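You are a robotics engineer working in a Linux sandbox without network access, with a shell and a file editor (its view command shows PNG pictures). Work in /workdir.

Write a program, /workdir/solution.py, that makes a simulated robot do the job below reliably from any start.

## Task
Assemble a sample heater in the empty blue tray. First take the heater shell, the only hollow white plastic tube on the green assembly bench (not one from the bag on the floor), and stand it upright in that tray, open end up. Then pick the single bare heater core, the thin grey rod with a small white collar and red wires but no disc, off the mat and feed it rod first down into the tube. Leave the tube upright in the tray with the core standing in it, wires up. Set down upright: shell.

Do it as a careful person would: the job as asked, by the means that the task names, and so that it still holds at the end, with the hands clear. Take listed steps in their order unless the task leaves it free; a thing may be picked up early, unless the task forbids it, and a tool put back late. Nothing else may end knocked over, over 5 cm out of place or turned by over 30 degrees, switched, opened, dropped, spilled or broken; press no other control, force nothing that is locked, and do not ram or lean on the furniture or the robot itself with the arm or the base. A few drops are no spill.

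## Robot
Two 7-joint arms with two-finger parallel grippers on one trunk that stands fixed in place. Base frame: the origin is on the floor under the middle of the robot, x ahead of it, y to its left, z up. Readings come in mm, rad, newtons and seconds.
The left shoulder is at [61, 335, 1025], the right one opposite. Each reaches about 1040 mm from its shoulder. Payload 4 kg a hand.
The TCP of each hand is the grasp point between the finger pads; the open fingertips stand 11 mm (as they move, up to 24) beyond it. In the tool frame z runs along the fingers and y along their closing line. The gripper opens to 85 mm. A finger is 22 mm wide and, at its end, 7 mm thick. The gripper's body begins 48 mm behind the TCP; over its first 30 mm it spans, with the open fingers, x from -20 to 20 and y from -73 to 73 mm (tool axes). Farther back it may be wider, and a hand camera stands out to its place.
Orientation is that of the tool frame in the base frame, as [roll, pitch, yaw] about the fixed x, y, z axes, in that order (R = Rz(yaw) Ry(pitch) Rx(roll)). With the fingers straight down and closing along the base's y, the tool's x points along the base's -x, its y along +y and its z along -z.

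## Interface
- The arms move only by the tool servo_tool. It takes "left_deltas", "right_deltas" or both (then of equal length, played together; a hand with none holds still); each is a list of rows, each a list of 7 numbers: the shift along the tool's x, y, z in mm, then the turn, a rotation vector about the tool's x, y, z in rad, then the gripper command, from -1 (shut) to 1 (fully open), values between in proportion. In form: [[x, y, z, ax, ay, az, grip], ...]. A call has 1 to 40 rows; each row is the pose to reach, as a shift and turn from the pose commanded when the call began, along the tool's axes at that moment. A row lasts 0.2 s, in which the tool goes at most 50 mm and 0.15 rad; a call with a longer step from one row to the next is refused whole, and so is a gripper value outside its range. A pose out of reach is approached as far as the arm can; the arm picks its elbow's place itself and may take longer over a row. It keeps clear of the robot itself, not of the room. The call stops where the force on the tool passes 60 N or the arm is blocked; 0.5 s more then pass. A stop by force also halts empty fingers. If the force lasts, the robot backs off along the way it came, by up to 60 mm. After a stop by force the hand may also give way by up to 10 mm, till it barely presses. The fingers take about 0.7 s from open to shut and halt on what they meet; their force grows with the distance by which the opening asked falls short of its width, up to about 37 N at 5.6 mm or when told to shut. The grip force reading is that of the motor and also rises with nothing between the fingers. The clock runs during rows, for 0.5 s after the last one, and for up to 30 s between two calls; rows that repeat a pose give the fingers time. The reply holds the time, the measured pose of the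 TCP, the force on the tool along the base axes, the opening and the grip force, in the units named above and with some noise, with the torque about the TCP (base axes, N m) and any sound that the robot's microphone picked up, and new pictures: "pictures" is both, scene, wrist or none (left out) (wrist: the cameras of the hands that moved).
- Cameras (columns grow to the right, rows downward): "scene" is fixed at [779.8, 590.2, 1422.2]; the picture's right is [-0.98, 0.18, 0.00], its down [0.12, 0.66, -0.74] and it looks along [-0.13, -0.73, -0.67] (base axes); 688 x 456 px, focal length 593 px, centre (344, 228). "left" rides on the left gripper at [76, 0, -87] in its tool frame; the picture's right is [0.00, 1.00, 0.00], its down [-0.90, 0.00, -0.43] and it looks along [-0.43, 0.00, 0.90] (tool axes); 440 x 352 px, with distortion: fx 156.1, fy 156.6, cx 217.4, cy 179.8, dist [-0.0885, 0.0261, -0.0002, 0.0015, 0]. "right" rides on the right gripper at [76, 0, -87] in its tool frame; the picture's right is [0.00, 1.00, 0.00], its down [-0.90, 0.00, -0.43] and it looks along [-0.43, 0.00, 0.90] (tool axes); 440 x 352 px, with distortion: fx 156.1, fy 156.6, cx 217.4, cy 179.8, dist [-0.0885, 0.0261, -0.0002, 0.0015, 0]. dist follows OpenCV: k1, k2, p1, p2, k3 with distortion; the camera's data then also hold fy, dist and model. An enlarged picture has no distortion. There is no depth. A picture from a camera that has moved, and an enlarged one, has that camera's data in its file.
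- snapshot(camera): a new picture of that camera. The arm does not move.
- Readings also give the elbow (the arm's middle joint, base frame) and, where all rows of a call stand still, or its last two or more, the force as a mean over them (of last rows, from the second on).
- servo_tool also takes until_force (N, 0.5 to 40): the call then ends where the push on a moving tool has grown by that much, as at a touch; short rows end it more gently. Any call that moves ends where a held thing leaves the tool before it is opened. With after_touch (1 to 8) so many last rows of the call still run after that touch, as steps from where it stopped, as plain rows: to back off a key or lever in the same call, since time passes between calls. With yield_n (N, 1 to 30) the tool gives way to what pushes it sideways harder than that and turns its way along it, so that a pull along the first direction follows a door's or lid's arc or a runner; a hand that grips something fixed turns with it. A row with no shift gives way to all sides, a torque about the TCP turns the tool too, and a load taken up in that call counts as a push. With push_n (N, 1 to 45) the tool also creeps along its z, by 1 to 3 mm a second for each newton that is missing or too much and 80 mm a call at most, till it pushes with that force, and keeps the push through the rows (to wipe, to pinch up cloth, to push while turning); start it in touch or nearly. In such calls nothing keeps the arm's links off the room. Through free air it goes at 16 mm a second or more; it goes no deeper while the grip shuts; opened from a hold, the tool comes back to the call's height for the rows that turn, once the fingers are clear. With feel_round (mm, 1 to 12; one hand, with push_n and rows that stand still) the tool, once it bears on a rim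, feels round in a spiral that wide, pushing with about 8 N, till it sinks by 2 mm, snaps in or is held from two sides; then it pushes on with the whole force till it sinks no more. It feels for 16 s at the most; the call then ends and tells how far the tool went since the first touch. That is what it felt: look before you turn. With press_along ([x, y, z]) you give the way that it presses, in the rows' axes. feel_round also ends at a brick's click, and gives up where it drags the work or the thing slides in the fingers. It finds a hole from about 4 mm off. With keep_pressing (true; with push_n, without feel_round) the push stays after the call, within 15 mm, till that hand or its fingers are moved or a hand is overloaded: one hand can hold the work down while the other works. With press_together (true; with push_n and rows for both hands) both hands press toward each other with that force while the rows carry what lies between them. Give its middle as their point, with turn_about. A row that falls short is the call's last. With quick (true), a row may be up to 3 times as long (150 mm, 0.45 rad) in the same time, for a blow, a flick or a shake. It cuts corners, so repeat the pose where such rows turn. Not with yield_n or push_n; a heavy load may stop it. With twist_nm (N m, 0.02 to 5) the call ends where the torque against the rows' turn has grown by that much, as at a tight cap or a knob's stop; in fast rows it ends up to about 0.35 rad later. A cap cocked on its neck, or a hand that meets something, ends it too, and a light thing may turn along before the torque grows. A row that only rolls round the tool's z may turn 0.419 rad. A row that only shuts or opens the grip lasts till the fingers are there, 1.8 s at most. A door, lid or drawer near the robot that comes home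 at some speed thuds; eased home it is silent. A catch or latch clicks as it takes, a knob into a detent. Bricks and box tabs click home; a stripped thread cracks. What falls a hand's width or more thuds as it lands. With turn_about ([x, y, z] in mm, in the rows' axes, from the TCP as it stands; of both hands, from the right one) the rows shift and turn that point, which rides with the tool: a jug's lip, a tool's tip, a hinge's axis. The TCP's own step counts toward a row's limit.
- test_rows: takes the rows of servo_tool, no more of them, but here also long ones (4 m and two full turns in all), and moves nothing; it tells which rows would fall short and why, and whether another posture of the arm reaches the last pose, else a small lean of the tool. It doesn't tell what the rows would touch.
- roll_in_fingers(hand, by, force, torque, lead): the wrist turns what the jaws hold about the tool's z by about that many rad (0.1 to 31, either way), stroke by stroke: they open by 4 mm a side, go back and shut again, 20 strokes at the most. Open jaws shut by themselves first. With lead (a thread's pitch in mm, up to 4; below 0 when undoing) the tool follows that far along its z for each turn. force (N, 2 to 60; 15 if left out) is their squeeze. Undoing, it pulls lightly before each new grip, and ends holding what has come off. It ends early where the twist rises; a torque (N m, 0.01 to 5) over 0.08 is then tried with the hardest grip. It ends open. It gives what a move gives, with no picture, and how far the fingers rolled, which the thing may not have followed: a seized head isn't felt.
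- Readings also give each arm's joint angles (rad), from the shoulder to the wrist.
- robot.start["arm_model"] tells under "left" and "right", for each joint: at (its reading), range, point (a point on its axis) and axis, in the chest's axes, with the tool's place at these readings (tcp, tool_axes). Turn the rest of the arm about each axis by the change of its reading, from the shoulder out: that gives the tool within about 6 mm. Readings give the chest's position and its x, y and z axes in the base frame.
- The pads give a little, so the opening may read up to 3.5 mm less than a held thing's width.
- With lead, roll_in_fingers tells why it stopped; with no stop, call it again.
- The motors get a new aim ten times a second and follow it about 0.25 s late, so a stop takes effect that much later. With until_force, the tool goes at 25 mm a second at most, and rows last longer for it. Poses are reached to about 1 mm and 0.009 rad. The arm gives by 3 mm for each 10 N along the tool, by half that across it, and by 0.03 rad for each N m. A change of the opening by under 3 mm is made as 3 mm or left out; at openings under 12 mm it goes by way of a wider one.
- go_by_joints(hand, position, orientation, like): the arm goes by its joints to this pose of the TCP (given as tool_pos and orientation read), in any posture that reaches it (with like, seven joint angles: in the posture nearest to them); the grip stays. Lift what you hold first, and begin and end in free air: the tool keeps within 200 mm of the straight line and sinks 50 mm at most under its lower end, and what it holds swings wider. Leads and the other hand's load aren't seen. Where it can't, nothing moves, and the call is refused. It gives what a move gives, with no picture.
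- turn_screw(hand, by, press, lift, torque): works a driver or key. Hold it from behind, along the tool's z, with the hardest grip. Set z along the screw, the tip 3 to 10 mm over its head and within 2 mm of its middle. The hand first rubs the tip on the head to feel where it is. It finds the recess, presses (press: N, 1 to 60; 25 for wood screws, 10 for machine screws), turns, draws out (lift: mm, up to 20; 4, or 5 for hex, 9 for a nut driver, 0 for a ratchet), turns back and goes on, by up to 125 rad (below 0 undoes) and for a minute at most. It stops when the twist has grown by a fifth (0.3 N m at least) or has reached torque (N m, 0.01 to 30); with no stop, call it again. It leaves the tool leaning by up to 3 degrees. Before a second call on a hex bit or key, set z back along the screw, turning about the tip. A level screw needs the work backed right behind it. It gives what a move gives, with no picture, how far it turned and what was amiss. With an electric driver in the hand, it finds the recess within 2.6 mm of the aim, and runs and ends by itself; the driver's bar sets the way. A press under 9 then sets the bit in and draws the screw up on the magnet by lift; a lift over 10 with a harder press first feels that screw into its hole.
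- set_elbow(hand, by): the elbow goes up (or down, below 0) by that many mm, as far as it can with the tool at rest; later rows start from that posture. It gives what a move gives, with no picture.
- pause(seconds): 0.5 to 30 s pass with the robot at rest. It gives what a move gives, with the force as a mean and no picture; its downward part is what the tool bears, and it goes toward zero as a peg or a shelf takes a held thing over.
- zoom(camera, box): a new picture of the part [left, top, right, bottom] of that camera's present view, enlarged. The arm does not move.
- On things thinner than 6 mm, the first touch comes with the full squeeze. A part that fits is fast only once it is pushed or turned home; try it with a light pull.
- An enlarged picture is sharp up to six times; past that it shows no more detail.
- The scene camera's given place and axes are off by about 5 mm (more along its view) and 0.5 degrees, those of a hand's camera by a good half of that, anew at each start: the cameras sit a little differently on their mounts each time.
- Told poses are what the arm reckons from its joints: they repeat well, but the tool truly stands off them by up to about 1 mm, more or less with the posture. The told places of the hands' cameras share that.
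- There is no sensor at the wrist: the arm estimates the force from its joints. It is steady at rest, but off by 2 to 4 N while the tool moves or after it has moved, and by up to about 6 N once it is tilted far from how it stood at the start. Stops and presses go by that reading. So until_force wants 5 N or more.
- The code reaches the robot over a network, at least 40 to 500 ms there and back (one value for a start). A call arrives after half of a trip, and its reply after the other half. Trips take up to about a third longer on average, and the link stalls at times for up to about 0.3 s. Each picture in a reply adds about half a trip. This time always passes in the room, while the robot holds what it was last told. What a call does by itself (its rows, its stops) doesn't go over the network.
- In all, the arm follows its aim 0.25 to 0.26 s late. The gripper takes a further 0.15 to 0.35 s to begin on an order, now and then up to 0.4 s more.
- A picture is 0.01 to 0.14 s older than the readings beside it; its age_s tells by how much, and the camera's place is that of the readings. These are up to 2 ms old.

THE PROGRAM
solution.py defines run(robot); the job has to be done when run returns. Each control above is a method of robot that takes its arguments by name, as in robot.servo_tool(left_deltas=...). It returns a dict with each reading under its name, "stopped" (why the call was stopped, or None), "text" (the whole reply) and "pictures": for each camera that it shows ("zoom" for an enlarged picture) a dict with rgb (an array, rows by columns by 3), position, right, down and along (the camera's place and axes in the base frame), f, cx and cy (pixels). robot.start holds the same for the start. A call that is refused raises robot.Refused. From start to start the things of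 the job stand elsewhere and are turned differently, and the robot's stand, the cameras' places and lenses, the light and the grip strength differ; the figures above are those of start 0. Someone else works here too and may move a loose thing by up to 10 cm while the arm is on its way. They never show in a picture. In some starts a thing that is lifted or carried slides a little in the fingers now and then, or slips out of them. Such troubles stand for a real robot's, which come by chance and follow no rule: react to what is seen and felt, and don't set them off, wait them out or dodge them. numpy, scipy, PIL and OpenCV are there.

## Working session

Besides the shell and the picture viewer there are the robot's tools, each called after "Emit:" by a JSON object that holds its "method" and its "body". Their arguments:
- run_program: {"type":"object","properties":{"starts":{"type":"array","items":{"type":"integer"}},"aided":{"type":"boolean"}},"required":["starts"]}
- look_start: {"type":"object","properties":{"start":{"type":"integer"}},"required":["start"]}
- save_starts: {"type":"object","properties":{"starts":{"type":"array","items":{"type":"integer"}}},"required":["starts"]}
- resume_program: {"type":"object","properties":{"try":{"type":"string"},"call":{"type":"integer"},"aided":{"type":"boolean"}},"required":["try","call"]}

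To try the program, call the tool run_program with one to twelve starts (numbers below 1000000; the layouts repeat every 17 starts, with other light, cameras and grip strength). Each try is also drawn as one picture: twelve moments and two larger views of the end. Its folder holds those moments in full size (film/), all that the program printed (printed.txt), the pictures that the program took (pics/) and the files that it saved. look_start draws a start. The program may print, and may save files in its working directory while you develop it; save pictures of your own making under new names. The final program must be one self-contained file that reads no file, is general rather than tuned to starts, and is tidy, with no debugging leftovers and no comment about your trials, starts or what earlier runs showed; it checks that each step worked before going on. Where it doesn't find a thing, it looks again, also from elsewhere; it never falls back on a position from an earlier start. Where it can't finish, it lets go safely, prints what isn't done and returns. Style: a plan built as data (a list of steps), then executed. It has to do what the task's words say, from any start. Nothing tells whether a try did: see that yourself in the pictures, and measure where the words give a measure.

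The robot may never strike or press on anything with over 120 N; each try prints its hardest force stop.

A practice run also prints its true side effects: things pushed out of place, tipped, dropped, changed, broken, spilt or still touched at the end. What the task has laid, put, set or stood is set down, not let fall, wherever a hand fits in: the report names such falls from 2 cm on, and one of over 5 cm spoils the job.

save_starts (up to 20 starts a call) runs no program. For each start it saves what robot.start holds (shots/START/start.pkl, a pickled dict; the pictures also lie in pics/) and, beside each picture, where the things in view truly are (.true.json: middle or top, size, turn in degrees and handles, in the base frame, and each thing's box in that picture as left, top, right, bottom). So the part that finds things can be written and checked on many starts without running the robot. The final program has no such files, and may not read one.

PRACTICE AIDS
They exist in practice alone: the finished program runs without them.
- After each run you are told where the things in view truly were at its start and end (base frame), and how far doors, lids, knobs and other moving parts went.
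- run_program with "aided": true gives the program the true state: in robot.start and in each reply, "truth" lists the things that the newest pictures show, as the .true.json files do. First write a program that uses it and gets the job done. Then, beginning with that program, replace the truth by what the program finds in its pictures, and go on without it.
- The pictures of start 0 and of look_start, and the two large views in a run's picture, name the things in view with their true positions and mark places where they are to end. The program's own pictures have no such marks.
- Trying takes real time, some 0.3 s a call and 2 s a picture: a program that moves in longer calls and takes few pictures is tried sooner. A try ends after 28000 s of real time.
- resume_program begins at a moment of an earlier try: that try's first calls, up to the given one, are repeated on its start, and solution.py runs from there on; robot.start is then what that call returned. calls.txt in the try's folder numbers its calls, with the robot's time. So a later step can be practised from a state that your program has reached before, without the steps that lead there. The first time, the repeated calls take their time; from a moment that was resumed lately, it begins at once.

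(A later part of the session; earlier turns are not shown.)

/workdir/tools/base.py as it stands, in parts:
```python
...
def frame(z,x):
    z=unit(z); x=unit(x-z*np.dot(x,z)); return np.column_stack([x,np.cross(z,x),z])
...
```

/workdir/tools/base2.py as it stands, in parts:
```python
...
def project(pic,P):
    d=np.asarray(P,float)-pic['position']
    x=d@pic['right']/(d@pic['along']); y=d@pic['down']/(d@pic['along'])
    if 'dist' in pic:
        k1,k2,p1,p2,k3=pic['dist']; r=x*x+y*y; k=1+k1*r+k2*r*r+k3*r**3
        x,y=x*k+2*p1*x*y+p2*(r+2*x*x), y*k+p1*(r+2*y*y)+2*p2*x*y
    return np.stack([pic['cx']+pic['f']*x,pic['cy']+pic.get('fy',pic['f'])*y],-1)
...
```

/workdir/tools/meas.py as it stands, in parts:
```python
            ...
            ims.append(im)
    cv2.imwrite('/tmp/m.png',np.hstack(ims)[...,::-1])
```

Emit:
{"method": "run_program", "body": {"starts": [10,11,100,101,102,103,104,105,106,107], "aided": true}}

```text
start 10: the program ran to its end; ended at 64 s after 53 calls; force stops 0; side effects: none; picture: runs/008_start10/film.png
truly, at the start (base frame, mm): plastic shell middle [879.0, -184.0, 775.0], turned 169.0 degrees; spare tray middle [810.0, 80.0, 768.0], turned -90.0 degrees; wired heater core middle [770.0, -188.0, 753.0], turned 0.0 degrees; first shell bore top [879.0, -184.0, 752.0], turned 169.0 degrees; crumpled empty polythene bag middle [788.0, -627.0, 768.0]
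truly, at the end (base frame, mm): plastic shell middle [809.0, 81.0, 778.0], turned -179.0 degrees; spare tray middle [810.0, 80.0, 768.0], turned -90.0 degrees; wired heater core middle [806.0, 83.0, 792.0], turned -25.0 degrees; first shell bore top [809.0, 81.0, 755.0], turned -179.0 degrees; sleeve tub lid middle [1050.0, -51.0, 798.0], turned -90.0 degrees; sleeve tub middle [1050.0, -51.0, 775.0], turned -90.0 degrees
truly, parts that move: bottom third small parts cabinet drawer slides from 0 (shut) to 125 (open) mm: 0 at the start, 0 to 0 on the way, 0 at the end; middle right small parts cabinet drawer slides from 0 (shut) to 125 (open) mm: 0 at the start, 0 to 0 on the way, 0 at the end
shell in hand [-9.5 -0.2 17.8] [-10.   -0.4  17.1] 0
core in hand [-4.6 -0.3 28.2] [-4.4 -0.8 30.2] 2

start 11: the program ran to its end; ended at 75 s after 53 calls; force stops 0; side effects: none; picture: runs/008_start11/film.png
truly, at the start (base frame, mm): plastic shell middle [861.0, -185.0, 775.0], turned -141.0 degrees; spare tray middle [657.0, 63.0, 768.0], turned -17.0 degrees; wired heater core middle [670.0, -188.0, 753.0], turned 0.0 degrees; first shell bore top [861.0, -185.0, 752.0], turned -141.0 degrees; crumpled empty polythene bag middle [688.0, -627.0, 768.0]
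truly, at the end (base frame, mm): plastic shell middle [657.0, 64.0, 778.0], turned -118.0 degrees; spare tray middle [657.0, 63.0, 768.0], turned -17.0 degrees; wired heater core middle [652.0, 63.0, 792.0], turned 98.0 degrees; first shell bore top [657.0, 64.0, 755.0], turned -118.0 degrees; sleeve tub lid middle [950.0, -51.0, 798.0], turned -90.0 degrees; sleeve tub middle [950.0, -51.0, 775.0], turned -90.0 degrees
truly, parts that move: middle right small parts cabinet drawer slides from 0 (shut) to 125 (open) mm: 0 at the start, 0 to 0 on the way, 0 at the end; bottom right small parts cabinet drawer slides from 0 (shut) to 125 (open) mm: 0 at the start, 0 to 0 on the way, 0 at the end; bottom third small parts cabinet drawer slides from 0 (shut) to 125 (open) mm: 0 at the start, 0 to 0 on the way, 0 at the end; top right small parts cabinet drawer slides from 0 (shut) to 125 (open) mm: 0 at the start, 0 to 0 on the way, 0 at the end; bottom second small parts cabinet drawer slides from 0 (shut) to 125 (open) mm: 0 at the start, 0 to 0 on the way, 0 at the end; middle second small parts cabinet drawer slides from 0 (shut) to 125 (open) mm: 0 at the start, 0 to 0 on the way, 0 at the end
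shell in hand [-8.9 -0.7 17. ] [-8.1 -0.7 17.4] 0
core in hand [-4.1  0.  29.6] [-5.2 -0.4 30.4] 1

start 100: the program ran to its end; ended at 63 s after 53 calls; force stops 0; side effects: none; picture: runs/008_start100/film.png
truly, at the start (base frame, mm): plastic shell middle [909.0, -126.0, 775.0], turned -146.0 degrees; spare tray middle [670.0, 87.0, 768.0], turned -89.0 degrees; wired heater core middle [670.0, -138.0, 753.0], turned 0.0 degrees; first shell bore top [909.0, -126.0, 752.0], turned -146.0 degrees
truly, at the end (base frame, mm): plastic shell middle [671.0, 86.0, 778.0], turned -125.0 degrees; spare tray middle [670.0, 87.0, 768.0], turned -89.0 degrees; wired heater core middle [667.0, 84.0, 792.0], turned 38.0 degrees; first shell bore top [671.0, 86.0, 755.0], turned -125.0 degrees; sleeve tub lid middle [950.0, -1.0, 798.0], turned -90.0 degrees; sleeve tub middle [950.0, -1.0, 775.0], turned -90.0 degrees
truly, parts that move: middle right small parts cabinet drawer slides from 0 (shut) to 125 (open) mm: 0 at the start, 0 to 0 on the way, 0 at the end; bottom right small parts cabinet drawer slides from 0 (shut) to 125 (open) mm: 0 at the start, 0 to 0 on the way, 0 at the end; bottom third small parts cabinet drawer slides from 0 (shut) to 125 (open) mm: 0 at the start, 0 to 0 on the way, 0 at the end; bottom second small parts cabinet drawer slides from 0 (shut) to 125 (open) mm: 0 at the start, 0 to 0 on the way, 0 at the end; top second small parts cabinet drawer slides from 0 (shut) to 125 (open) mm: 0 at the start, 0 to 0 on the way, 0 at the end
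shell in hand [-10.4   0.7  16.6] [-10.3   0.2  17.3] 0
core in hand [-4.4 -0.4 29.8] [-4.4  0.5 29.5] 1

start 101: the program ran to its end; ended at 79 s after 53 calls; force stops 0; side effects: none; picture: runs/008_start101/film.png
truly, at the start (base frame, mm): plastic shell middle [775.0, -101.0, 775.0], turned -63.0 degrees; spare tray middle [710.0, 130.0, 768.0], turned -90.0 degrees; wired heater core middle [670.0, -138.0, 753.0], turned 0.0 degrees; first shell bore top [775.0, -101.0, 752.0], turned -63.0 degrees; crumpled empty polythene bag middle [688.0, -577.0, 768.0]
truly, at the end (base frame, mm): plastic shell middle [710.0, 130.0, 778.0], turned -42.0 degrees; spare tray middle [710.0, 130.0, 768.0], turned -90.0 degrees; wired heater core middle [705.0, 130.0, 792.0], turned 102.0 degrees; first shell bore top [710.0, 130.0, 755.0], turned -42.0 degrees; sleeve tub lid middle [950.0, -1.0, 798.0], turned -90.0 degrees; sleeve tub middle [950.0, -1.0, 775.0], turned -90.0 degrees
truly, parts that move: bottom right small parts cabinet drawer slides from 0 (shut) to 125 (open) mm: 0 at the start, 0 to 0 on the way, 0 at the end; bottom third small parts cabinet drawer slides from 0 (shut) to 125 (open) mm: 0 at the start, 0 to 0 on the way, 0 at the end; middle second small parts cabinet drawer slides from 0 (shut) to 125 (open) mm: 0 at the start, 0 to 0 on the way, 0 at the end
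shell in hand [-9.2 -0.6 18.1] [-9.1  0.3 16.6] 0
core in hand [-4.3 -0.1 29.6] [-6.4  0.3 31.9] 3

start 102: the program ran to its end; ended at 67 s after 53 calls; force stops 0; side effects: none; picture: runs/008_start102/film.png
truly, at the start (base frame, mm): plastic shell middle [934.0, -101.0, 775.0], turned 174.0 degrees; spare tray middle [760.0, 130.0, 768.0], turned -90.0 degrees; wired heater core middle [720.0, -138.0, 753.0], turned 0.0 degrees; first shell bore top [934.0, -101.0, 752.0], turned 174.0 degrees
truly, at the end (base frame, mm): plastic shell middle [758.0, 129.0, 778.0], turned 180.0 degrees; spare tray middle [760.0, 130.0, 768.0], turned -90.0 degrees; wired heater core middle [755.0, 127.0, 792.0], turned 37.0 degrees; first shell bore top [758.0, 129.0, 755.0], turned 180.0 degrees; sleeve tub lid middle [1000.0, -1.0, 798.0], turned -90.0 degrees; sleeve tub middle [1000.0, -1.0, 775.0], turned -90.0 degrees
truly, parts that move: bottom right small parts cabinet drawer slides from 0 (shut) to 125 (open) mm: 0 at the start, 0 to 0 on the way, 0 at the end; bottom third small parts cabinet drawer slides from 0 (shut) to 125 (open) mm: 0 at the start, 0 to 0 on the way, 0 at the end; middle second small parts cabinet drawer slides from 0 (shut) to 125 (open) mm: 0 at the start, 0 to 0 on the way, 0 at the end; bottom second small parts cabinet drawer slides from 0 (shut) to 125 (open) mm: 0 at the start, 0 to 0 on the way, 0 at the end; top second small parts cabinet drawer slides from 0 (shut) to 125 (open) mm: 0 at the start, 0 to 0 on the way, 0 at the end; middle left small parts cabinet drawer slides from 0 (shut) to 125 (open) mm: 0 at the start, 0 to 0 on the way, 0 at the end; bottom left small parts cabinet drawer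 slides from 0 (shut) to 125 (open) mm: 0 at the start, 0 to 0 on the way, 0 at the end
shell in hand [-10.3  -0.4  16.7] [-11.   -0.5  15. ] 1
core in hand [-3.6 -0.3 28.9] [-4.   0.5 29.7] 1

start 103: the program ran to its end; ended at 63 s after 53 calls; force stops 0; side effects: none; picture: runs/008_start103/film.png
truly, at the start (base frame, mm): plastic shell middle [883.0, 35.0, 775.0], turned -52.0 degrees; spare tray middle [715.0, 179.0, 768.0], turned -91.0 degrees; wired heater core middle [720.0, -88.0, 753.0], turned 0.0 degrees; first shell bore top [883.0, 35.0, 752.0], turned -52.0 degrees
truly, at the end (base frame, mm): plastic shell middle [715.0, 180.0, 778.0], turned -36.0 degrees; spare tray middle [715.0, 179.0, 768.0], turned -91.0 degrees; wired heater core middle [712.0, 176.0, 792.0], turned -36.0 degrees; first shell bore top [715.0, 180.0, 755.0], turned -36.0 degrees; sleeve tub lid middle [1000.0, 49.0, 798.0], turned -90.0 degrees; sleeve tub middle [1000.0, 49.0, 775.0], turned -90.0 degrees
truly, parts that move: bottom third small parts cabinet drawer slides from 0 (shut) to 125 (open) mm: 0 at the start, 0 to 0 on the way, 0 at the end; bottom second small parts cabinet drawer slides from 0 (shut) to 125 (open) mm: 0 at the start, 0 to 0 on the way, 0 at the end; bottom right small parts cabinet drawer slides from 0 (shut) to 125 (open) mm: 0 at the start, 0 to 0 on the way, 0 at the end; middle left small parts cabinet drawer slides from 0 (shut) to 125 (open) mm: 0 at the start, 0 to 0 on the way, 0 at the end
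shell in hand [-9.9 -1.6 17.5] [-9.8 -1.7 17.7] 0
core in hand [-4.1 -0.6 29.7] [-4.2  0.8 29.3] 0

start 104: the program ran to its end; ended at 65 s after 53 calls; force stops 0; side effects: none; picture: runs/008_start104/film.png
truly, at the start (base frame, mm): plastic shell middle [788.0, -67.0, 775.0], turned -92.0 degrees; spare tray middle [683.0, 96.0, 768.0], turned 88.0 degrees; wired heater core middle [670.0, -138.0, 753.0], turned 0.0 degrees; first shell bore top [788.0, -67.0, 752.0], turned -92.0 degrees
truly, at the end (base frame, mm): plastic shell middle [682.0, 96.0, 778.0], turned -77.0 degrees; spare tray middle [683.0, 96.0, 768.0], turned 88.0 degrees; wired heater core middle [679.0, 93.0, 792.0], turned -146.0 degrees; first shell bore top [682.0, 96.0, 755.0], turned -77.0 degrees; sleeve tub lid middle [950.0, -1.0, 798.0], turned -90.0 degrees; sleeve tub middle [950.0, -1.0, 775.0], turned -90.0 degrees
truly, parts that move: bottom right small parts cabinet drawer slides from 0 (shut) to 125 (open) mm: 0 at the start, 0 to 0 on the way, 0 at the end; middle right small parts cabinet drawer slides from 0 (shut) to 125 (open) mm: 0 at the start, 0 to 0 on the way, 0 at the end; top right small parts cabinet drawer slides from 0 (shut) to 125 (open) mm: 0 at the start, 0 to 0 on the way, 0 at the end
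shell in hand [-8.8 -0.1 17. ] [-9.3  0.4 17.2] 0
core in hand [-4.6  0.3 29.9] [-5.  -0.9 29.9] 1

start 105: the program ran to its end; ended at 68 s after 53 calls; force stops 0; side effects: none; picture: runs/008_start105/film.png
truly, at the start (base frame, mm): plastic shell middle [925.0, -128.0, 775.0], turned 159.0 degrees; spare tray middle [716.0, 95.0, 768.0], turned -12.0 degrees; wired heater core middle [720.0, -138.0, 753.0], turned 0.0 degrees; first shell bore top [925.0, -128.0, 752.0], turned 159.0 degrees
truly, at the end (base frame, mm): plastic shell middle [716.0, 95.0, 778.0], turned 178.0 degrees; spare tray middle [716.0, 95.0, 768.0], turned -12.0 degrees; wired heater core middle [712.0, 94.0, 792.0], turned 106.0 degrees; first shell bore top [716.0, 95.0, 755.0], turned 178.0 degrees; sleeve tub lid middle [1000.0, -1.0, 798.0], turned -90.0 degrees; sleeve tub middle [1000.0, -1.0, 775.0], turned -90.0 degrees
truly, parts that move: bottom right small parts cabinet drawer slides from 0 (shut) to 125 (open) mm: 0 at the start, 0 to 0 on the way, 0 at the end; bottom third small parts cabinet drawer slides from 0 (shut) to 125 (open) mm: 0 at the start, 0 to 0 on the way, 0 at the end; bottom second small parts cabinet drawer slides from 0 (shut) to 125 (open) mm: 0 at the start, 0 to 0 on the way, 0 at the end; bottom left small parts cabinet drawer slides from 0 (shut) to 125 (open) mm: 0 at the start, 0 to 0 on the way, 0 at the end; middle left small parts cabinet drawer slides from 0 (shut) to 125 (open) mm: 0 at the start, 0 to 0 on the way, 0 at the end
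shell in hand [-8.7  0.1 17.3] [-8.8 -0.7 18.1] 0
core in hand [-3.9  0.2 29.1] [-4.5 -0.3 29.1] 1

start 106: the program ran to its end; ended at 66 s after 53 calls; force stops 0; side effects: none; picture: runs/008_start106/film.png
truly, at the start (base frame, mm): plastic shell middle [915.0, -214.0, 775.0], turned 90.0 degrees; spare tray middle [685.0, 82.0, 768.0], turned 170.0 degrees; wired heater core middle [670.0, -188.0, 753.0], turned 0.0 degrees; first shell bore top [915.0, -214.0, 752.0], turned 90.0 degrees; crumpled empty polythene bag middle [688.0, -627.0, 768.0]
truly, at the end (base frame, mm): plastic shell middle [685.0, 83.0, 778.0], turned 115.0 degrees; spare tray middle [685.0, 82.0, 768.0], turned 170.0 degrees; wired heater core middle [681.0, 80.0, 792.0], turned 121.0 degrees; first shell bore top [685.0, 83.0, 755.0], turned 115.0 degrees; sleeve tub lid middle [950.0, -51.0, 798.0], turned -90.0 degrees; sleeve tub middle [950.0, -51.0, 775.0], turned -90.0 degrees
truly, parts that move: middle right small parts cabinet drawer slides from 0 (shut) to 125 (open) mm: 0 at the start, 0 to 0 on the way, 0 at the end; bottom right small parts cabinet drawer slides from 0 (shut) to 125 (open) mm: 0 at the start, 0 to 0 on the way, 0 at the end; middle third small parts cabinet drawer slides from 0 (shut) to 125 (open) mm: 0 at the start, 0 to 0 on the way, 0 at the end; top right small parts cabinet drawer slides from 0 (shut) to 125 (open) mm: 0 at the start, 0 to 0 on the way, 0 at the end; bottom third small parts cabinet drawer slides from 0 (shut) to 125 (open) mm: 0 at the start, 0 to 0 on the way, 0 at the end
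shell in hand [-9.   0.5 18.1] [-9.  -0.8 18. ] 0
core in hand [-4.6  0.4 28.6] [-4.7  0.1 29.7] 1

start 107: the program ran to its end; ended at 78 s after 53 calls; force stops 0; side effects: none; picture: runs/008_start107/film.png
truly, at the start (base frame, mm): plastic shell middle [831.0, -63.0, 775.0], turned 30.0 degrees; spare tray middle [717.0, 113.0, 768.0], turned -81.0 degrees; wired heater core middle [720.0, -138.0, 753.0], turned 0.0 degrees; first shell bore top [831.0, -63.0, 752.0], turned 30.0 degrees
truly, at the end (base frame, mm): plastic shell middle [717.0, 113.0, 778.0], turned 44.0 degrees; spare tray middle [717.0, 113.0, 768.0], turned -81.0 degrees; wired heater core middle [712.0, 114.0, 792.0], turned 169.0 degrees; first shell bore top [717.0, 113.0, 755.0], turned 44.0 degrees; sleeve tub lid middle [1000.0, -1.0, 798.0], turned -90.0 degrees; sleeve tub middle [1000.0, -1.0, 775.0], turned -90.0 degrees
truly, parts that move: middle right small parts cabinet drawer slides from 0 (shut) to 125 (open) mm: 0 at the start, 0 to 0 on the way, 0 at the end
shell in hand [-9.9  0.8 17.3] [-10.5   0.   16.8] 0
core in hand [-3.9  0.6 28. ] [-4.2 -0.5 28. ] 1
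```

```bash
cd /workdir; cat > tools/data.py <<'EOF'
import json,glob,os,numpy as np,cv2,pickle
def load(path):
    p=json.load(open(path+'.json')); p={k:(np.array(v,float) if isinstance(v,list) else v) for k,v in p.items()}
    p['rgb']=cv2.imread(path+'.png')[...,::-1].copy(); p['path']=path; return p
def shots(pattern='runs/00[68]_*'):
    out=[]
    for r in sorted(glob.glob(pattern)):
        if not os.path.exists(r+'/shots.json'): continue
        files=[f[:-5] for f in sorted(glob.glob(r+'/pics/*.json')) if not os.path.basename(f).startswith('000') and not f.endswith('left.json') and not f.endswith('true.json')]
        S=json.load(open(r+'/shots.json'))
        assert len(files)==len(S),(r,len(files),len(S))
        for f,s in zip(files,S): s['file']=f; s['run']=r; out.append(s)
    return out
def sheet(ims,cols,w,h,out='/tmp/m.png',labels=None):
    rows=(len(ims)+cols-1)//cols; M=np.zeros((rows*h,cols*w,3),np.uint8)
    for i,im in enumerate(ims):
        s=min(w/im.shape[1],h/im.shape[0]); im=cv2.resize(im,(int(im.shape[1]*s),int(im.shape[0]*s)),interpolation=cv2.INTER_AREA)
        if im.ndim==2: im=np.dstack([im]*3)
        im=np.ascontiguousarray(im)
        if labels: cv2.putText(im,str(labels[i]),(2,11),0,.4,(255,255,0))
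        M[(i//cols)*h:(i//cols)*h+im.shape[0],(i%cols)*w:(i%cols)*w+im.shape[1]]=im
    cv2.imwrite(out,M[...,::-1])
EOF
python3 - <<'EOF'
import sys; sys.path.insert(0,'/workdir/tools')
from data import *
S=shots('runs/008_*'); runs=sorted({s['run'] for s in S})[:5]
ims=[];L=[]
for r in runs:
    for tag,cam in (('ready','right'),('pre','right'),('over','right'),('above','right'),('above','left'),('in','left')):
        s=[s for s in S if s['run']==r and s['tag']==tag and s['cam']==cam][0]
        ims.append(load(s['file'])['rgb']); L.append(f"{r[-3:]} {tag} {cam}")
sheet(ims,6,320,256,labels=L)
EOF
grep -h -A1 "joints" runs/008_start10/log.txt | cut -c1-200 | head -9
```

```text
joints left t 12.1 p [495.3, -354.7, 990.0] F [0.4, -1.3, -1.0] w 85.1 gf 0.1 q [0.628, 0.483, 1.037, 1.637, -0.431, 1.269, -2.653] stop None []
  left [480.0, 420.4, 980.2] [-0.07, 0.267, 0.616, 1.97, 2.321, -1.005, -1.311]
joints right t 20.5 p [619.8, -259.5, 940.1] F [-0.7, -1.7, -3.1] w 85.1 gf 0.0 q [-0.021, 0.396, -0.15, 2.028, 0.208, 0.031, -0.131] stop None []
  left [480.1, 420.1, 980.1] [-0.07, 0.269, 0.614, 1.97, 2.321, -1.005, -1.311]
--
joints left t 56.7 p [791.1, 74.4, 871.2] F [1.0, -2.0, -1.8] w 5.5 gf 41.0 q [0.229, 1.265, -1.11, 0.848, 1.449, 0.972, 2.381] stop None []
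  left [750.2, 240.5, 862.2] [-0.244, 1.066, -0.003, 1.145, 2.037, -1.14, -1.07]
```

View /tmp/m.png

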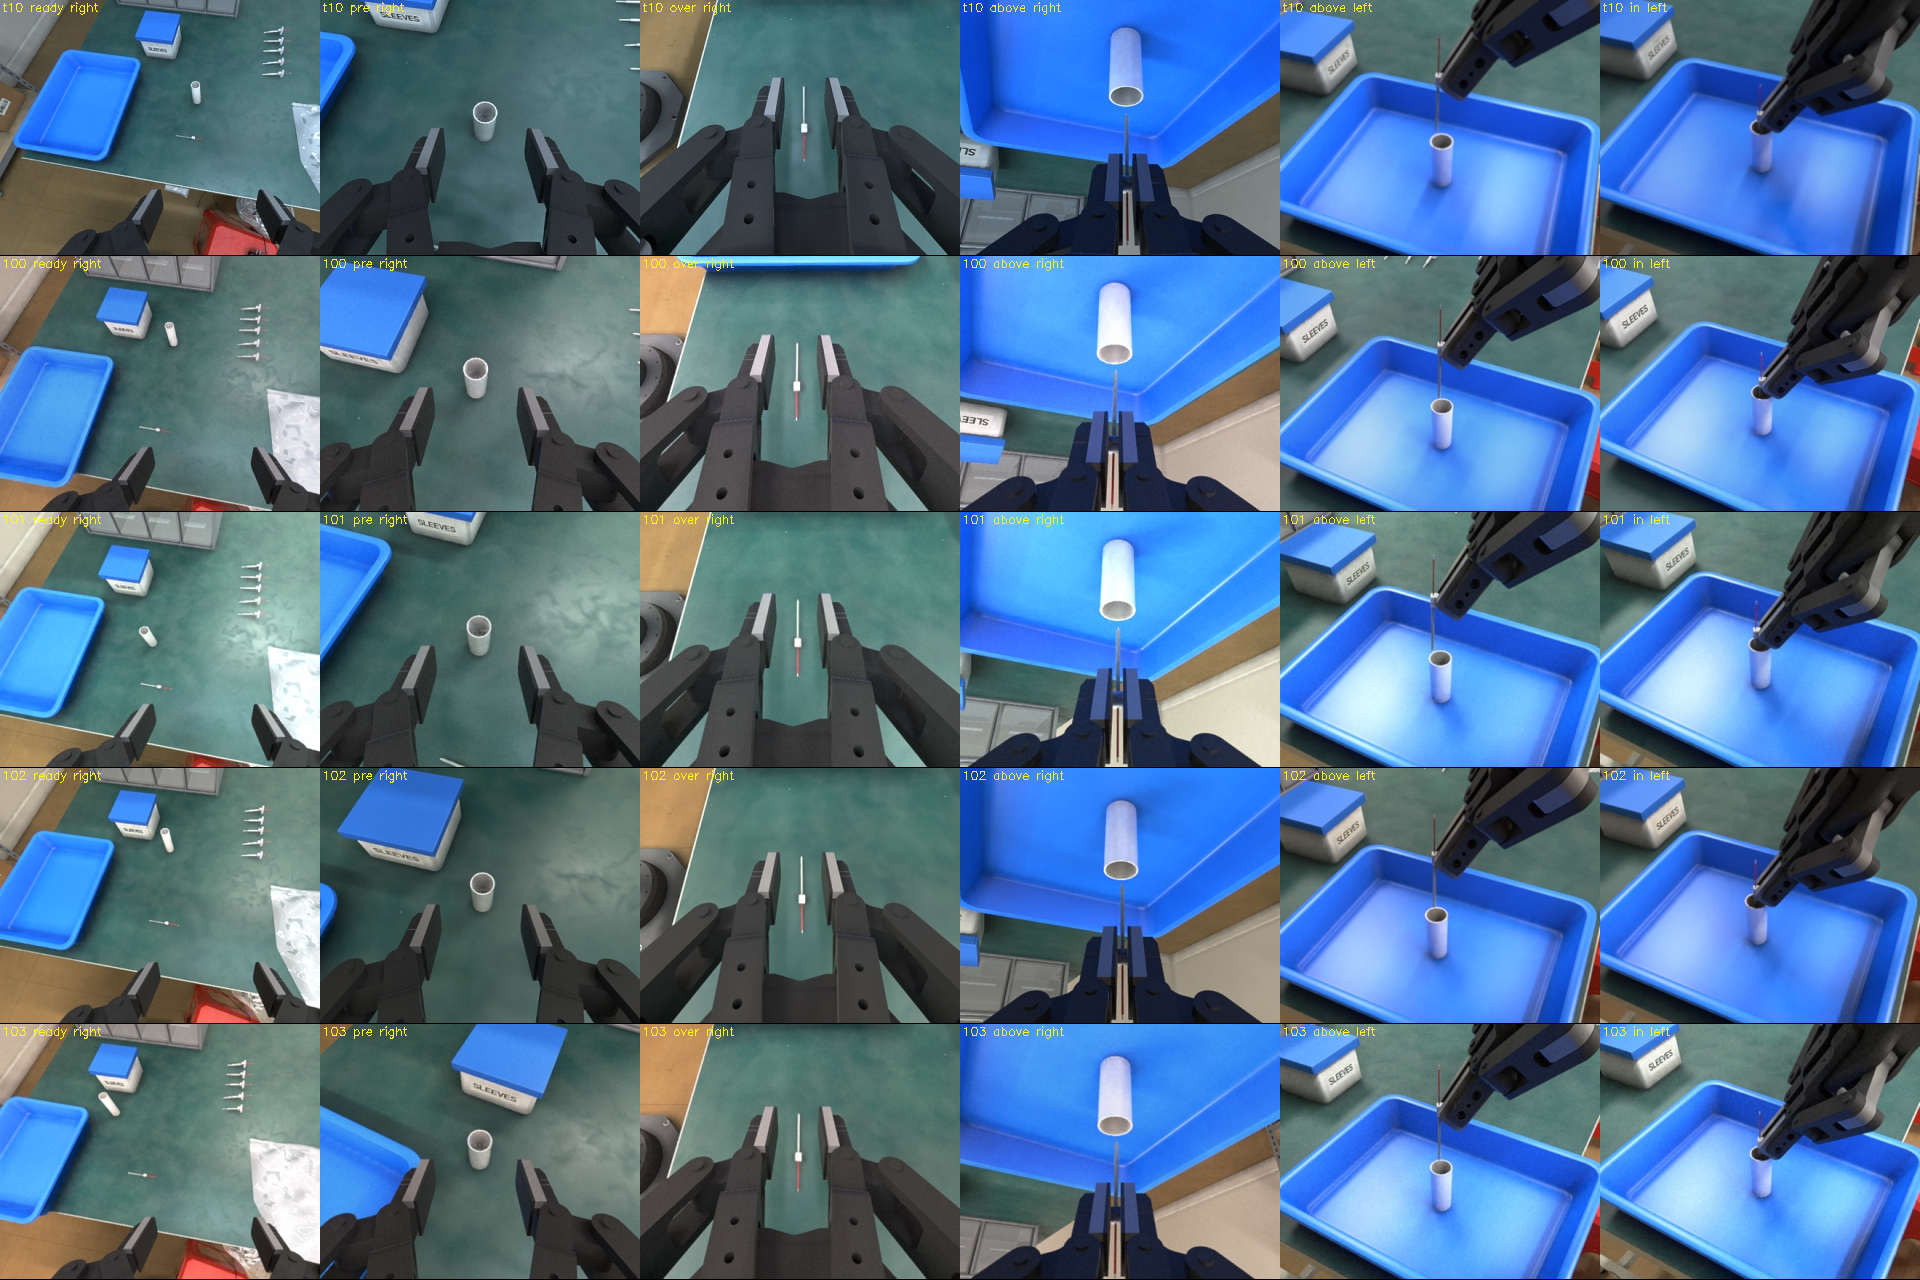

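```bash
cd /workdir; cat > tools/vis.py <<'EOF'
import itertools
import cv2
import numpy as np
UP = np.array([0., 0., 1.])
MAT_Z, TRAY_FLOOR_Z, TRAY_RIM_Z = 750., 753., 786.
TRAY_HALF = np.array([142.5, 107.5])
SHELL_R, SHELL_H = 10.25, 50.
COLLAR_R, ROD_L, WIRE_L = 3.6, 45., 29.

def unit(v):
    return v / np.linalg.norm(v, axis=-1, keepdims=True)

def level(angle):
    angle = np.asarray(angle, float)
    return np.stack([np.cos(angle), np.sin(angle), np.zeros_like(angle)], -1)

def grid(*axes):
    return np.stack(np.meshgrid(*axes, indexing='ij'), -1).reshape(-1, len(axes))

def span(half, step):
    return np.arange(-round(half / step), round(half / step) + 1) * step

class View:
    def __init__(self, pic, shift=0.):
        self.rgb = pic['rgb'].astype(np.float32)
        self.eye = np.asarray(pic['position'], float) + shift
        self.axes = np.column_stack([pic['right'], pic['down'], pic['along']])
        self.f, self.mid = pic['f'], np.array([pic['cx'], pic['cy']]) - .5
        self.cache = {}

    def project(self, points):
        d = (points - self.eye) @ self.axes
        return self.mid + self.f * d[..., :2] / np.maximum(d[..., 2:], 1.)

    def scale(self, point):
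        return self.f / max((point - self.eye) @ self.axes[:, 2], 1.)

    def shows(self, points, margin=1):
        uv = self.project(points)
        return np.all((uv >= margin) & (uv <= np.array(self.rgb.shape[1::-1]) - 1 - margin), -1)

    def sample(self, image, uv):
        flat = uv.reshape(-1, 2).astype(np.float32)
        rows = np.concatenate([flat, np.zeros((-len(flat) % 1024, 2), np.float32)]).reshape(-1, 1024, 2)
        out = cv2.remap(image, rows, None, cv2.INTER_LINEAR)
        return out.reshape(-1, *image.shape[2:])[:len(flat)].reshape(uv.shape[:-1] + image.shape[2:])

    def colours(self, points, blur=.5):
        if ('rgb', blur) not in self.cache:
            self.cache['rgb', blur] = cv2.GaussianBlur(self.rgb, (0, 0), blur)
        return self.sample(self.cache['rgb', blur], self.project(points))

    def edges(self, blur, floor):
        if (blur, floor) not in self.cache:
            soft = cv2.GaussianBlur(self.rgb, (0, 0), blur)
            gain = np.hypot(blur, 1.) * 2.5 / 8
            gx, gy = cv2.Sobel(soft, -1, 1, 0) * gain, cv2.Sobel(soft, -1, 0, 1) * gain
            xx, yy, xy = (gx * gx).sum(-1), (gy * gy).sum(-1), (gx * gy).sum(-1)
            self.cache[blur, floor] = np.dstack([yy - xx, -2 * xy]) / (xx + yy + floor ** 2)[..., None]
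        return self.cache[blur, floor]

    def edge_match(self, points, tangents, blur, floor):
        uv = self.project(points)
        t = self.project(points + .1 * tangents) - uv
        t /= np.linalg.norm(t, axis=-1, keepdims=True) + 1e-9
        e = self.sample(self.edges(blur, floor), uv)
        return e[..., 0] * (t[..., 0] ** 2 - t[..., 1] ** 2) + e[..., 1] * 2 * t[..., 0] * t[..., 1]

def shell_outline(view, centres, axes):
    sight = view.eye - centres
    axes = axes * np.where((sight * axes).sum(-1, keepdims=True) < 0, -1, 1)
    across = sight - axes * (sight * axes).sum(-1, keepdims=True)
    front = unit(across + 1e-6)
    side = np.cross(axes, front)
    turn = np.arange(16) * np.pi / 8
    far = np.linspace(-1.2, 1.2, 7)
    run = np.linspace(-21, 21, 8)
    angle = np.concatenate([turn, far, np.full(8, np.pi / 2 - .05), np.full(8, .05 - np.pi / 2)])
    height = np.concatenate([np.full(16, SHELL_H / 2), np.full(7, -SHELL_H / 2), run, run])
    radius = np.concatenate([np.where(np.cos(turn) > .1, SHELL_R - .8, SHELL_R), np.full(23, SHELL_R)])
    c, s = np.cos(angle)[:, None], np.sin(angle)[:, None]
    front, side, axes = front[:, None], side[:, None], axes[:, None]
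    points = centres[:, None] + radius[:, None] * (c * front + s * side) + height[:, None] * axes
    tangents = np.where(np.arange(39)[:, None] < 23, c * side - s * front, axes)
    return points, tangents

def shell_match(view, centres, axes, blur, floor):
    out = []
    for i in range(0, len(centres), 8000):
        m = view.edge_match(*shell_outline(view, centres[i:i + 8000], axes[i:i + 8000]), blur, floor)
        parts = np.stack([m[:, a:b].mean(1) for a, b in ((0, 16), (16, 23), (23, 31), (31, 39))])
        out.append(.7 * m.mean(1) + .3 * parts.min(0))
    return np.concatenate(out)

def find_upright(view, centre, half):
    px = view.scale(centre)
    c = centre + grid(span(half, 1.5), span(half, 1.5), [0.])
    c = c[view.shows(c)]
    ax = np.tile(UP, (len(c), 1))
    s = shell_match(view, c, ax, max(.7, .8 * px), 25.)
    best = c[s.argmax()]
    far = np.linalg.norm(c - best, axis=1) > 30
    second = s[far].max() if far.any() else 0
    c = best + grid(span(2.5, .25), span(2.5, .25), [0.])
    f = shell_match(view, c, np.tile(UP, (len(c), 1)), max(.6, .35 * px), 70.)
    return c[f.argmax()], s.max(), second
EOF
cat > tools/t1.py <<'EOF'
import sys,time; sys.path.insert(0,'/workdir/tools')
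from data import *; from vis import *
np.set_printoptions(precision=1,suppress=True,linewidth=200)
S=shots(); res={}
for s in S:
    key=(s['tag'],s['cam'])
    if key not in (('ready','right'),('pre','right'),('stood','right'),('above','right'),('above','left'),('stood','scene'),('end','right'),('end','left'),('start','scene'),('lifted','right'),('at','right')): continue
    if 'shell' not in s['truth']: continue
    c=np.array(s['truth']['shell']['centre'])
    if c[0]>1100 or s['run'][-11:] in ('006_start10','006_start11','/006_start1','006_start13'): continue
    v=View(load(s['file'])); t=time.time()
    p,sc,sec=find_upright(v,c,200 if s['tag'] in('ready','start') else 60)
    R=np.array(s['R']); e=p-c
    if s['cam']=='right': h=unit(np.cross(R[:,1],UP)); e=np.array([e@h,e@R[:,1]])
    res.setdefault(key,[]).append([e[0],e[1],sc,sec,time.time()-t])
for k,v in res.items():
    v=np.array(v); print(k,len(v),'err mean',v[:,:2].mean(0),'sd',v[:,:2].std(0),'max',abs(v[:,:2]).max(0),'score min %.2f mean %.2f second max %.2f t %.1f'%(v[:,2].min(),v[:,2].mean(),v[:,3].max(),v[:,4].max()))
EOF
python3 tools/t1.py
```

```text
Traceback (most recent call last):
  File "/workdir/tools/t1.py", line 12, in <module>
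    p,sc,sec=find_upright(v,c,200 if s['tag'] in('ready','start') else 60)
             ~~~~~~~~~~~~^^^^^^^^^^^^^^^^^^^^^^^^^^^^^^^^^^^^^^^^^^^^^^^^^
  File "/workdir/tools/vis.py", line 100, in find_upright
    s = shell_match(view, c, ax, max(.7, .8 * px), 25.)
  File "/workdir/tools/vis.py", line 93, in shell_match
    return np.concatenate(out)
           ~~~~~~~~~~~~~~^^^^^
ValueError: need at least one array to concatenate
```

```bash
cd /workdir; sed -i "s/    v=View(load(s\['file'\])); t=time.time()/    v=View(load(s['file'])); t=time.time()\n    if not v.shows(c,10): continue/" tools/t1.py; python3 tools/t1.py
```

```text
('start', 'scene') 18 err mean [2.5 0.2] sd [6.8 8.1] max [16.5 19.2] score min 0.30 mean 0.64 second max 0.31 t 0.7
('pre', 'right') 18 err mean [0.1 0.8] sd [2.4 2.2] max [5.4 4.8] score min 0.83 mean 0.88 second max 0.13 t 0.1
('stood', 'scene') 18 err mean [1.8 0.5] sd [6.9 6.9] max [12.  15.2] score min 0.57 mean 0.79 second max 0.26 t 0.2
('end', 'right') 18 err mean [ 1.8 -0. ] sd [3.3 2.1] max [8.7 3.9] score min 0.82 mean 0.85 second max 0.26 t 0.1
('at', 'right') 15 err mean [0.8 0.6] sd [1.6 2.1] max [3.9 3.9] score min 0.58 mean 0.69 second max 0.12 t 0.1
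('lifted', 'right') 15 err mean [0.6 0.7] sd [1.5 2. ] max [3.4 4.6] score min 0.48 mean 0.60 second max 0.22 t 0.1
('stood', 'right') 17 err mean [-0.   0.5] sd [1.9 2.2] max [3.4 4.4] score min 0.88 mean 0.92 second max 0.13 t 0.1
('above', 'right') 17 err mean [2.2 0.1] sd [2.7 1.9] max [8.  3.2] score min 0.89 mean 0.94 second max 0.17 t 0.1
('ready', 'right') 10 err mean [0.6 1. ] sd [4.1 3.6] max [8.  6.4] score min 0.88 mean 0.90 second max 0.23 t 0.7
('above', 'left') 10 err mean [-0.3 -2.4] sd [3.3 3.2] max [5.5 8.8] score min 0.61 mean 0.70 second max 0.26 t 0.1
('end', 'left') 10 err mean [-0.5 -1.9] sd [3.2 3. ] max [5.5 7.2] score min 0.59 mean 0.68 second max 0.19 t 0.1
```

```bash
cd /workdir; cat > tools/t2.py <<'EOF'
import sys,time; sys.path.insert(0,'/workdir/tools')
from data import *; from vis import *
S=[s for s in shots('runs/008*') if s['cam']=='right']
ims=[];L=[]
for tag in ('hover','at','ready'):
  for s in [s for s in S if s['tag']==tag][:4]:
    v=View(load(s['file'])); R=np.array(s['R']); p=np.array(s['p'])
    Y,Z=np.meshgrid(np.arange(-15,25,.1)+s['w']/2,np.arange(35,-30,-.1))
    P=p+np.stack([Y*0+11,Y,Z],-1)@R.T
    im=v.colours(P,.3).astype(np.uint8)
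    for y in range(-10,25,10): cv2.line(im,((y+15)*10,0),((y+15)*10,650),(255,255,0),1)
    for z in range(-20,35,10): cv2.line(im,(0,(35-z)*10),(400,(35-z)*10),(255,255,0),1); cv2.putText(im,str(z),(0,(35-z)*10),0,.5,(255,0,0))
    ims.append(im); L.append(f"{s['run'][-3:]} {s['w']}")
sheet(ims,6,260,420,labels=L)
EOF
python3 tools/t2.py
```

```text
(no output)
```

View /tmp/m.png

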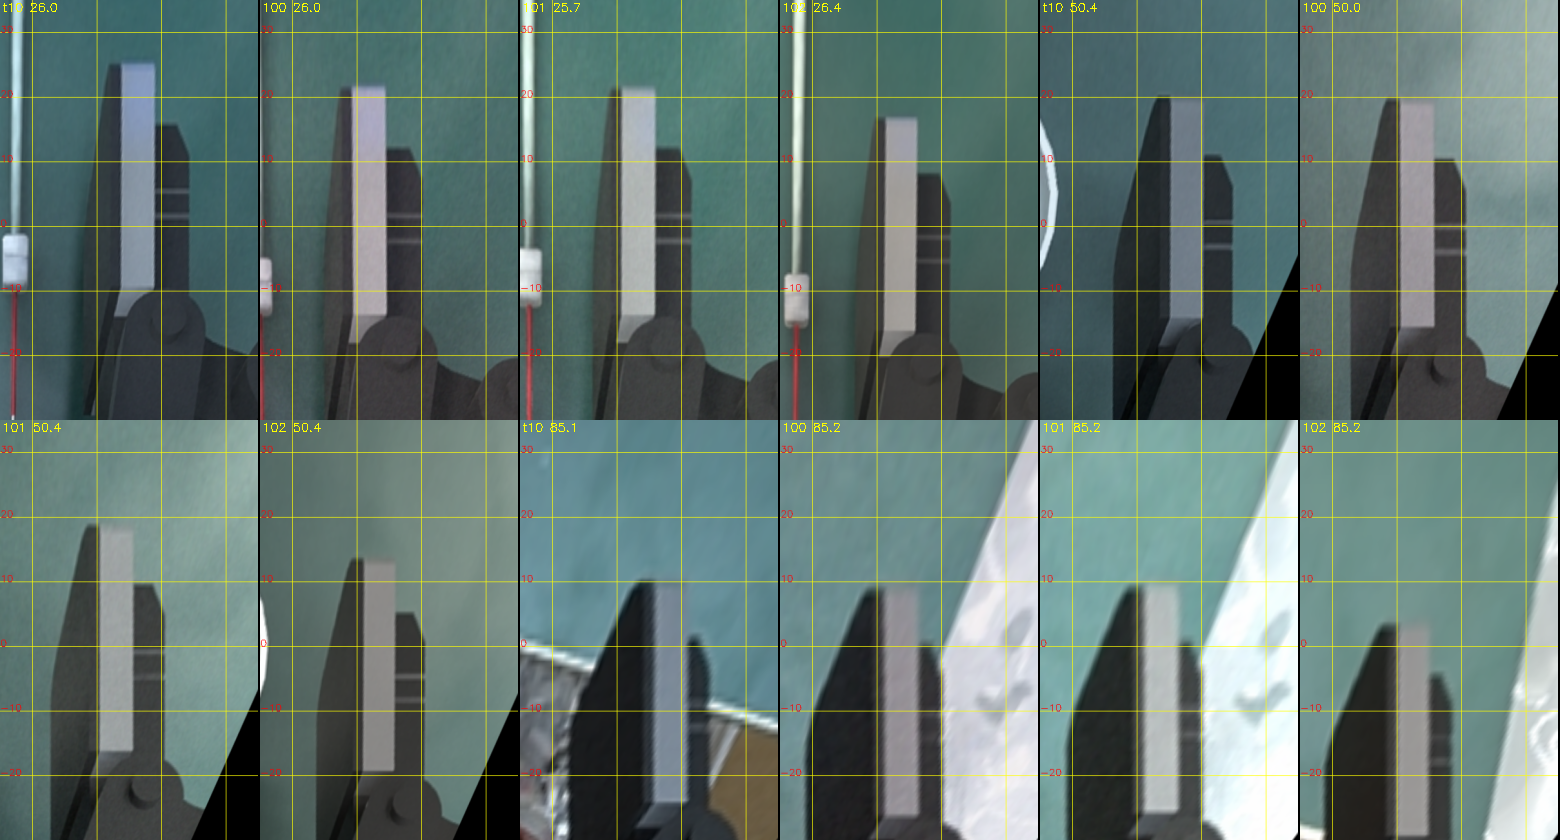

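```bash
cd /workdir; cat >> tools/vis.py <<'EOF'

def pad_outline(width, top=19., inset=1.5):
    run, cross = np.linspace(top - 33, top - 2, 8), np.linspace(.8, 4.2, 4)
    rows = [(y, z, 0, 1) for y in (0., 5.) for z in run] + [(y, z, 1, 0) for z in (top - 35, top) for y in cross]
    points = [(11., side * (width / 2 + inset + y), z) for side in (-1, 1) for y, z, _, _ in rows]
    return np.array(points), np.array([(0., a, b) for _, _, a, b in rows] * 2)

def find_mount_error(view, position, frame, width, **kw):
    points, tangents = pad_outline(width, **kw)
    points, tangents = position + points @ frame.T, tangents @ frame.T
    px = view.scale(position)
    sight = unit(position - view.eye)
    axes = np.stack([frame[:, 1], np.cross(sight, frame[:, 1]), sight])
    best = np.zeros(3)
    for half, step, blur in ((9., .6, .5), (1.2, .12, .25)):
        shifts = best + grid(span(half, step), span(half, step), span(2.5 * half if step < .5 else half, 2.5 * step)) @ axes
        score = view.edge_match(points - shifts[:, None], tangents, blur * px, 30. if step > .5 else 60.).mean(1)
        best = shifts[score.argmax()]
    return best, score.max()
EOF
cat > tools/t3.py <<'EOF'
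import sys,time; sys.path.insert(0,'/workdir/tools')
from data import *; from vis import *
np.set_printoptions(precision=1,suppress=True,linewidth=200)
S=[s for s in shots() if s['cam']=='right' and s['run'][-11:] not in ('006_start10','006_start11','/006_start1','006_start13')]
res={}
for r in sorted({s['run'] for s in S}):
    line=r[-8:]; cal={}
    for tag in ('pre','at','stood','hover'):
        s=[s for s in S if s['run']==r and s['tag']==tag][0]; R=np.array(s['R'])
        e,sc=find_mount_error(View(load(s['file'])),np.array(s['p']),R,s['w'],top=19. if s['w']>40 else 22.)
        cal[tag]=R.T@e; line+=f' {tag} {R.T@e} {sc:.2f}'; res.setdefault('cal '+tag,[]).append(R.T@e)
    print(line)
    for tag in ('ready','pre','at','stood','above','end'):
        for s in [s for s in S if s['run']==r and s['tag']==tag and 'shell' in s['truth']][:1]:
            R=np.array(s['R']); c=np.array(s['truth']['shell']['centre']); v=View(load(s['file']),R@cal['pre'])
            if not v.shows(c,10): continue
            p,sc,_=find_upright(v,c,20); e=p-c; h=unit(np.cross(R[:,1],UP)); res.setdefault(tag,[]).append([e@h,e@R[:,1]])
for k,v in res.items(): v=np.array(v); print(k,len(v),v.mean(0),v.std(0),abs(v-v.mean(0)).max(0))
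EOF
python3 tools/t3.py
```

```text
_start12 pre [-1.3  1.8 -4.7] 0.70 at [-1.4  1.8 -4.4] 0.71 stood [ 15.6 -10.2  -2.4] 0.00 hover [-2.5  2.4 -2.6] 0.73
_start14 pre [-2.7  2.   3.6] 0.69 at [-2.9  1.8  3.9] 0.68 stood [-3.3  2.2  4.3] 0.69 hover [-3.6  3.   5.2] 0.78
6_start4 pre [-1.7  1.4  1.3] 0.74 at [-3.2  2.4  1.2] 0.71 stood [-3.9  2.2  1.3] 0.74 hover [-3.6  1.7  2.8] 0.75
6_start5 pre [-0.9 -1.3 -0.4] 0.63 at [-2.1 -0.5 -0.3] 0.60 stood [-1.7 -0.4  1.3] 0.67 hover [-1.4 -0.   2.7] 0.74
6_start6 pre [ 1.3 -1.2  0.7] 0.66 at [ 1.  -1.7  0.9] 0.66 stood [ 0.6 -1.1  2.2] 0.66 hover [ 1.2 -0.8  3. ] 0.72
6_start7 pre [-2.2 -4.5  5.3] 0.70 at [-2.2 -3.9  5.3] 0.66 stood [-3.3 -3.8  7.1] 0.69 hover [-2.6 -2.9  6.1] 0.75
6_start8 pre [-0.6 -0.9  6.2] 0.74 at [-0.3 -0.6  6.1] 0.69 stood [-0.9 -0.4  7.2] 0.71 hover [-1.1  0.4  8.2] 0.74
6_start9 pre [ 1.2 -1.2  3.9] 0.65 at [ 1.  -1.3  3.6] 0.68 stood [ 1.3 -0.8  4.7] 0.67 hover [0.9 0.3 4.8] 0.70
_start10 pre [-1.7 -3.6 -1.1] 0.69 at [-0.8 -3.4  0.1] 0.66 stood [-1.9 -3.1 -0. ] 0.69 hover [-1.8 -1.8 -0.4] 0.75
start100 pre [-2.2  1.9  2.5] 0.71 at [-3.   2.1  3. ] 0.70 stood [-2.6  2.1  3.3] 0.71 hover [-2.5  2.8  3.8] 0.79
start101 pre [-1.2  1.2  1.7] 0.73 at [-1.4  1.7  2. ] 0.75 stood [-1.5  1.7  1.5] 0.73 hover [-2.5  1.3  4.6] 0.78
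start102 pre [ 2.8 -0.2  0.4] 0.67 at [ 2.8 -0.6  0.4] 0.72 stood [ 2.1 -0.1  0.7] 0.74 hover [ 2.5 -0.2  0.6] 0.75
start103 pre [ 1.   1.2 -0.3] 0.69 at [0.7 1.1 0.3] 0.72 stood [0.4 0.8 0.8] 0.69 hover [0.7 1.2 3. ] 0.71
start104 pre [ 4.7 -1.6 -4.6] 0.67 at [ 4.7 -1.4 -5.1] 0.69 stood [ 3.7 -1.4 -3.6] 0.70 hover [ 4.4 -1.5 -3.3] 0.73
start105 pre [ 2.6 -3.8 -2.9] 0.69 at [ 2.  -3.2 -2.3] 0.66 stood [ 1.9 -3.3 -2.7] 0.74 hover [ 2.7 -2.2 -3.2] 0.80
start106 pre [0.5 1.4 0.9] 0.75 at [0.7 1.4 1. ] 0.72 stood [-0.5  1.6  1.1] 0.71 hover [-0.8  1.4  1.3] 0.73
start107 pre [ 0.  -1.3 -0.8] 0.70 at [ 0.3 -1.9 -1.3] 0.67 stood [-0.3 -1.4 -0.2] 0.71 hover [ 0.6 -1.4  1.3] 0.70
_start11 pre [3.7 0.2 0.5] 0.63 at [ 3.7 -0.1  0.5] 0.64 stood [3.  0.8 1.1] 0.68 hover [ 3.3 -0.   0.5] 0.72
cal pre 18 [ 0.2 -0.5  0.7] [2.1 2.  2.9] [4.5 4.  5.5]
cal at 18 [-0.  -0.3  0.8] [2.3 2.  2.9] [4.7 3.5 5.9]
cal stood 18 [ 0.5 -0.8  1.5] [4.3 2.9 2.9] [15.1  9.4  5.7]
cal hover 18 [-0.3  0.2  2.1] [2.4 1.7 3.1] [4.7 3.1 6.1]
pre 18 [-0.6  0.3] [0.6 0.6] [1.1 1.6]
end 18 [ 1.4 -0.6] [1.  0.9] [2.1 1.7]
at 15 [-0.3  0.1] [0.4 0.7] [0.8 1.9]
stood 17 [-0.8 -0. ] [0.9 0.9] [2.2 2.1]
above 17 [ 1.5 -0.5] [0.7 0.9] [1.5 1.6]
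ready 10 [-0.9  0.1] [1.9 1.6] [3.6 2.8]
```

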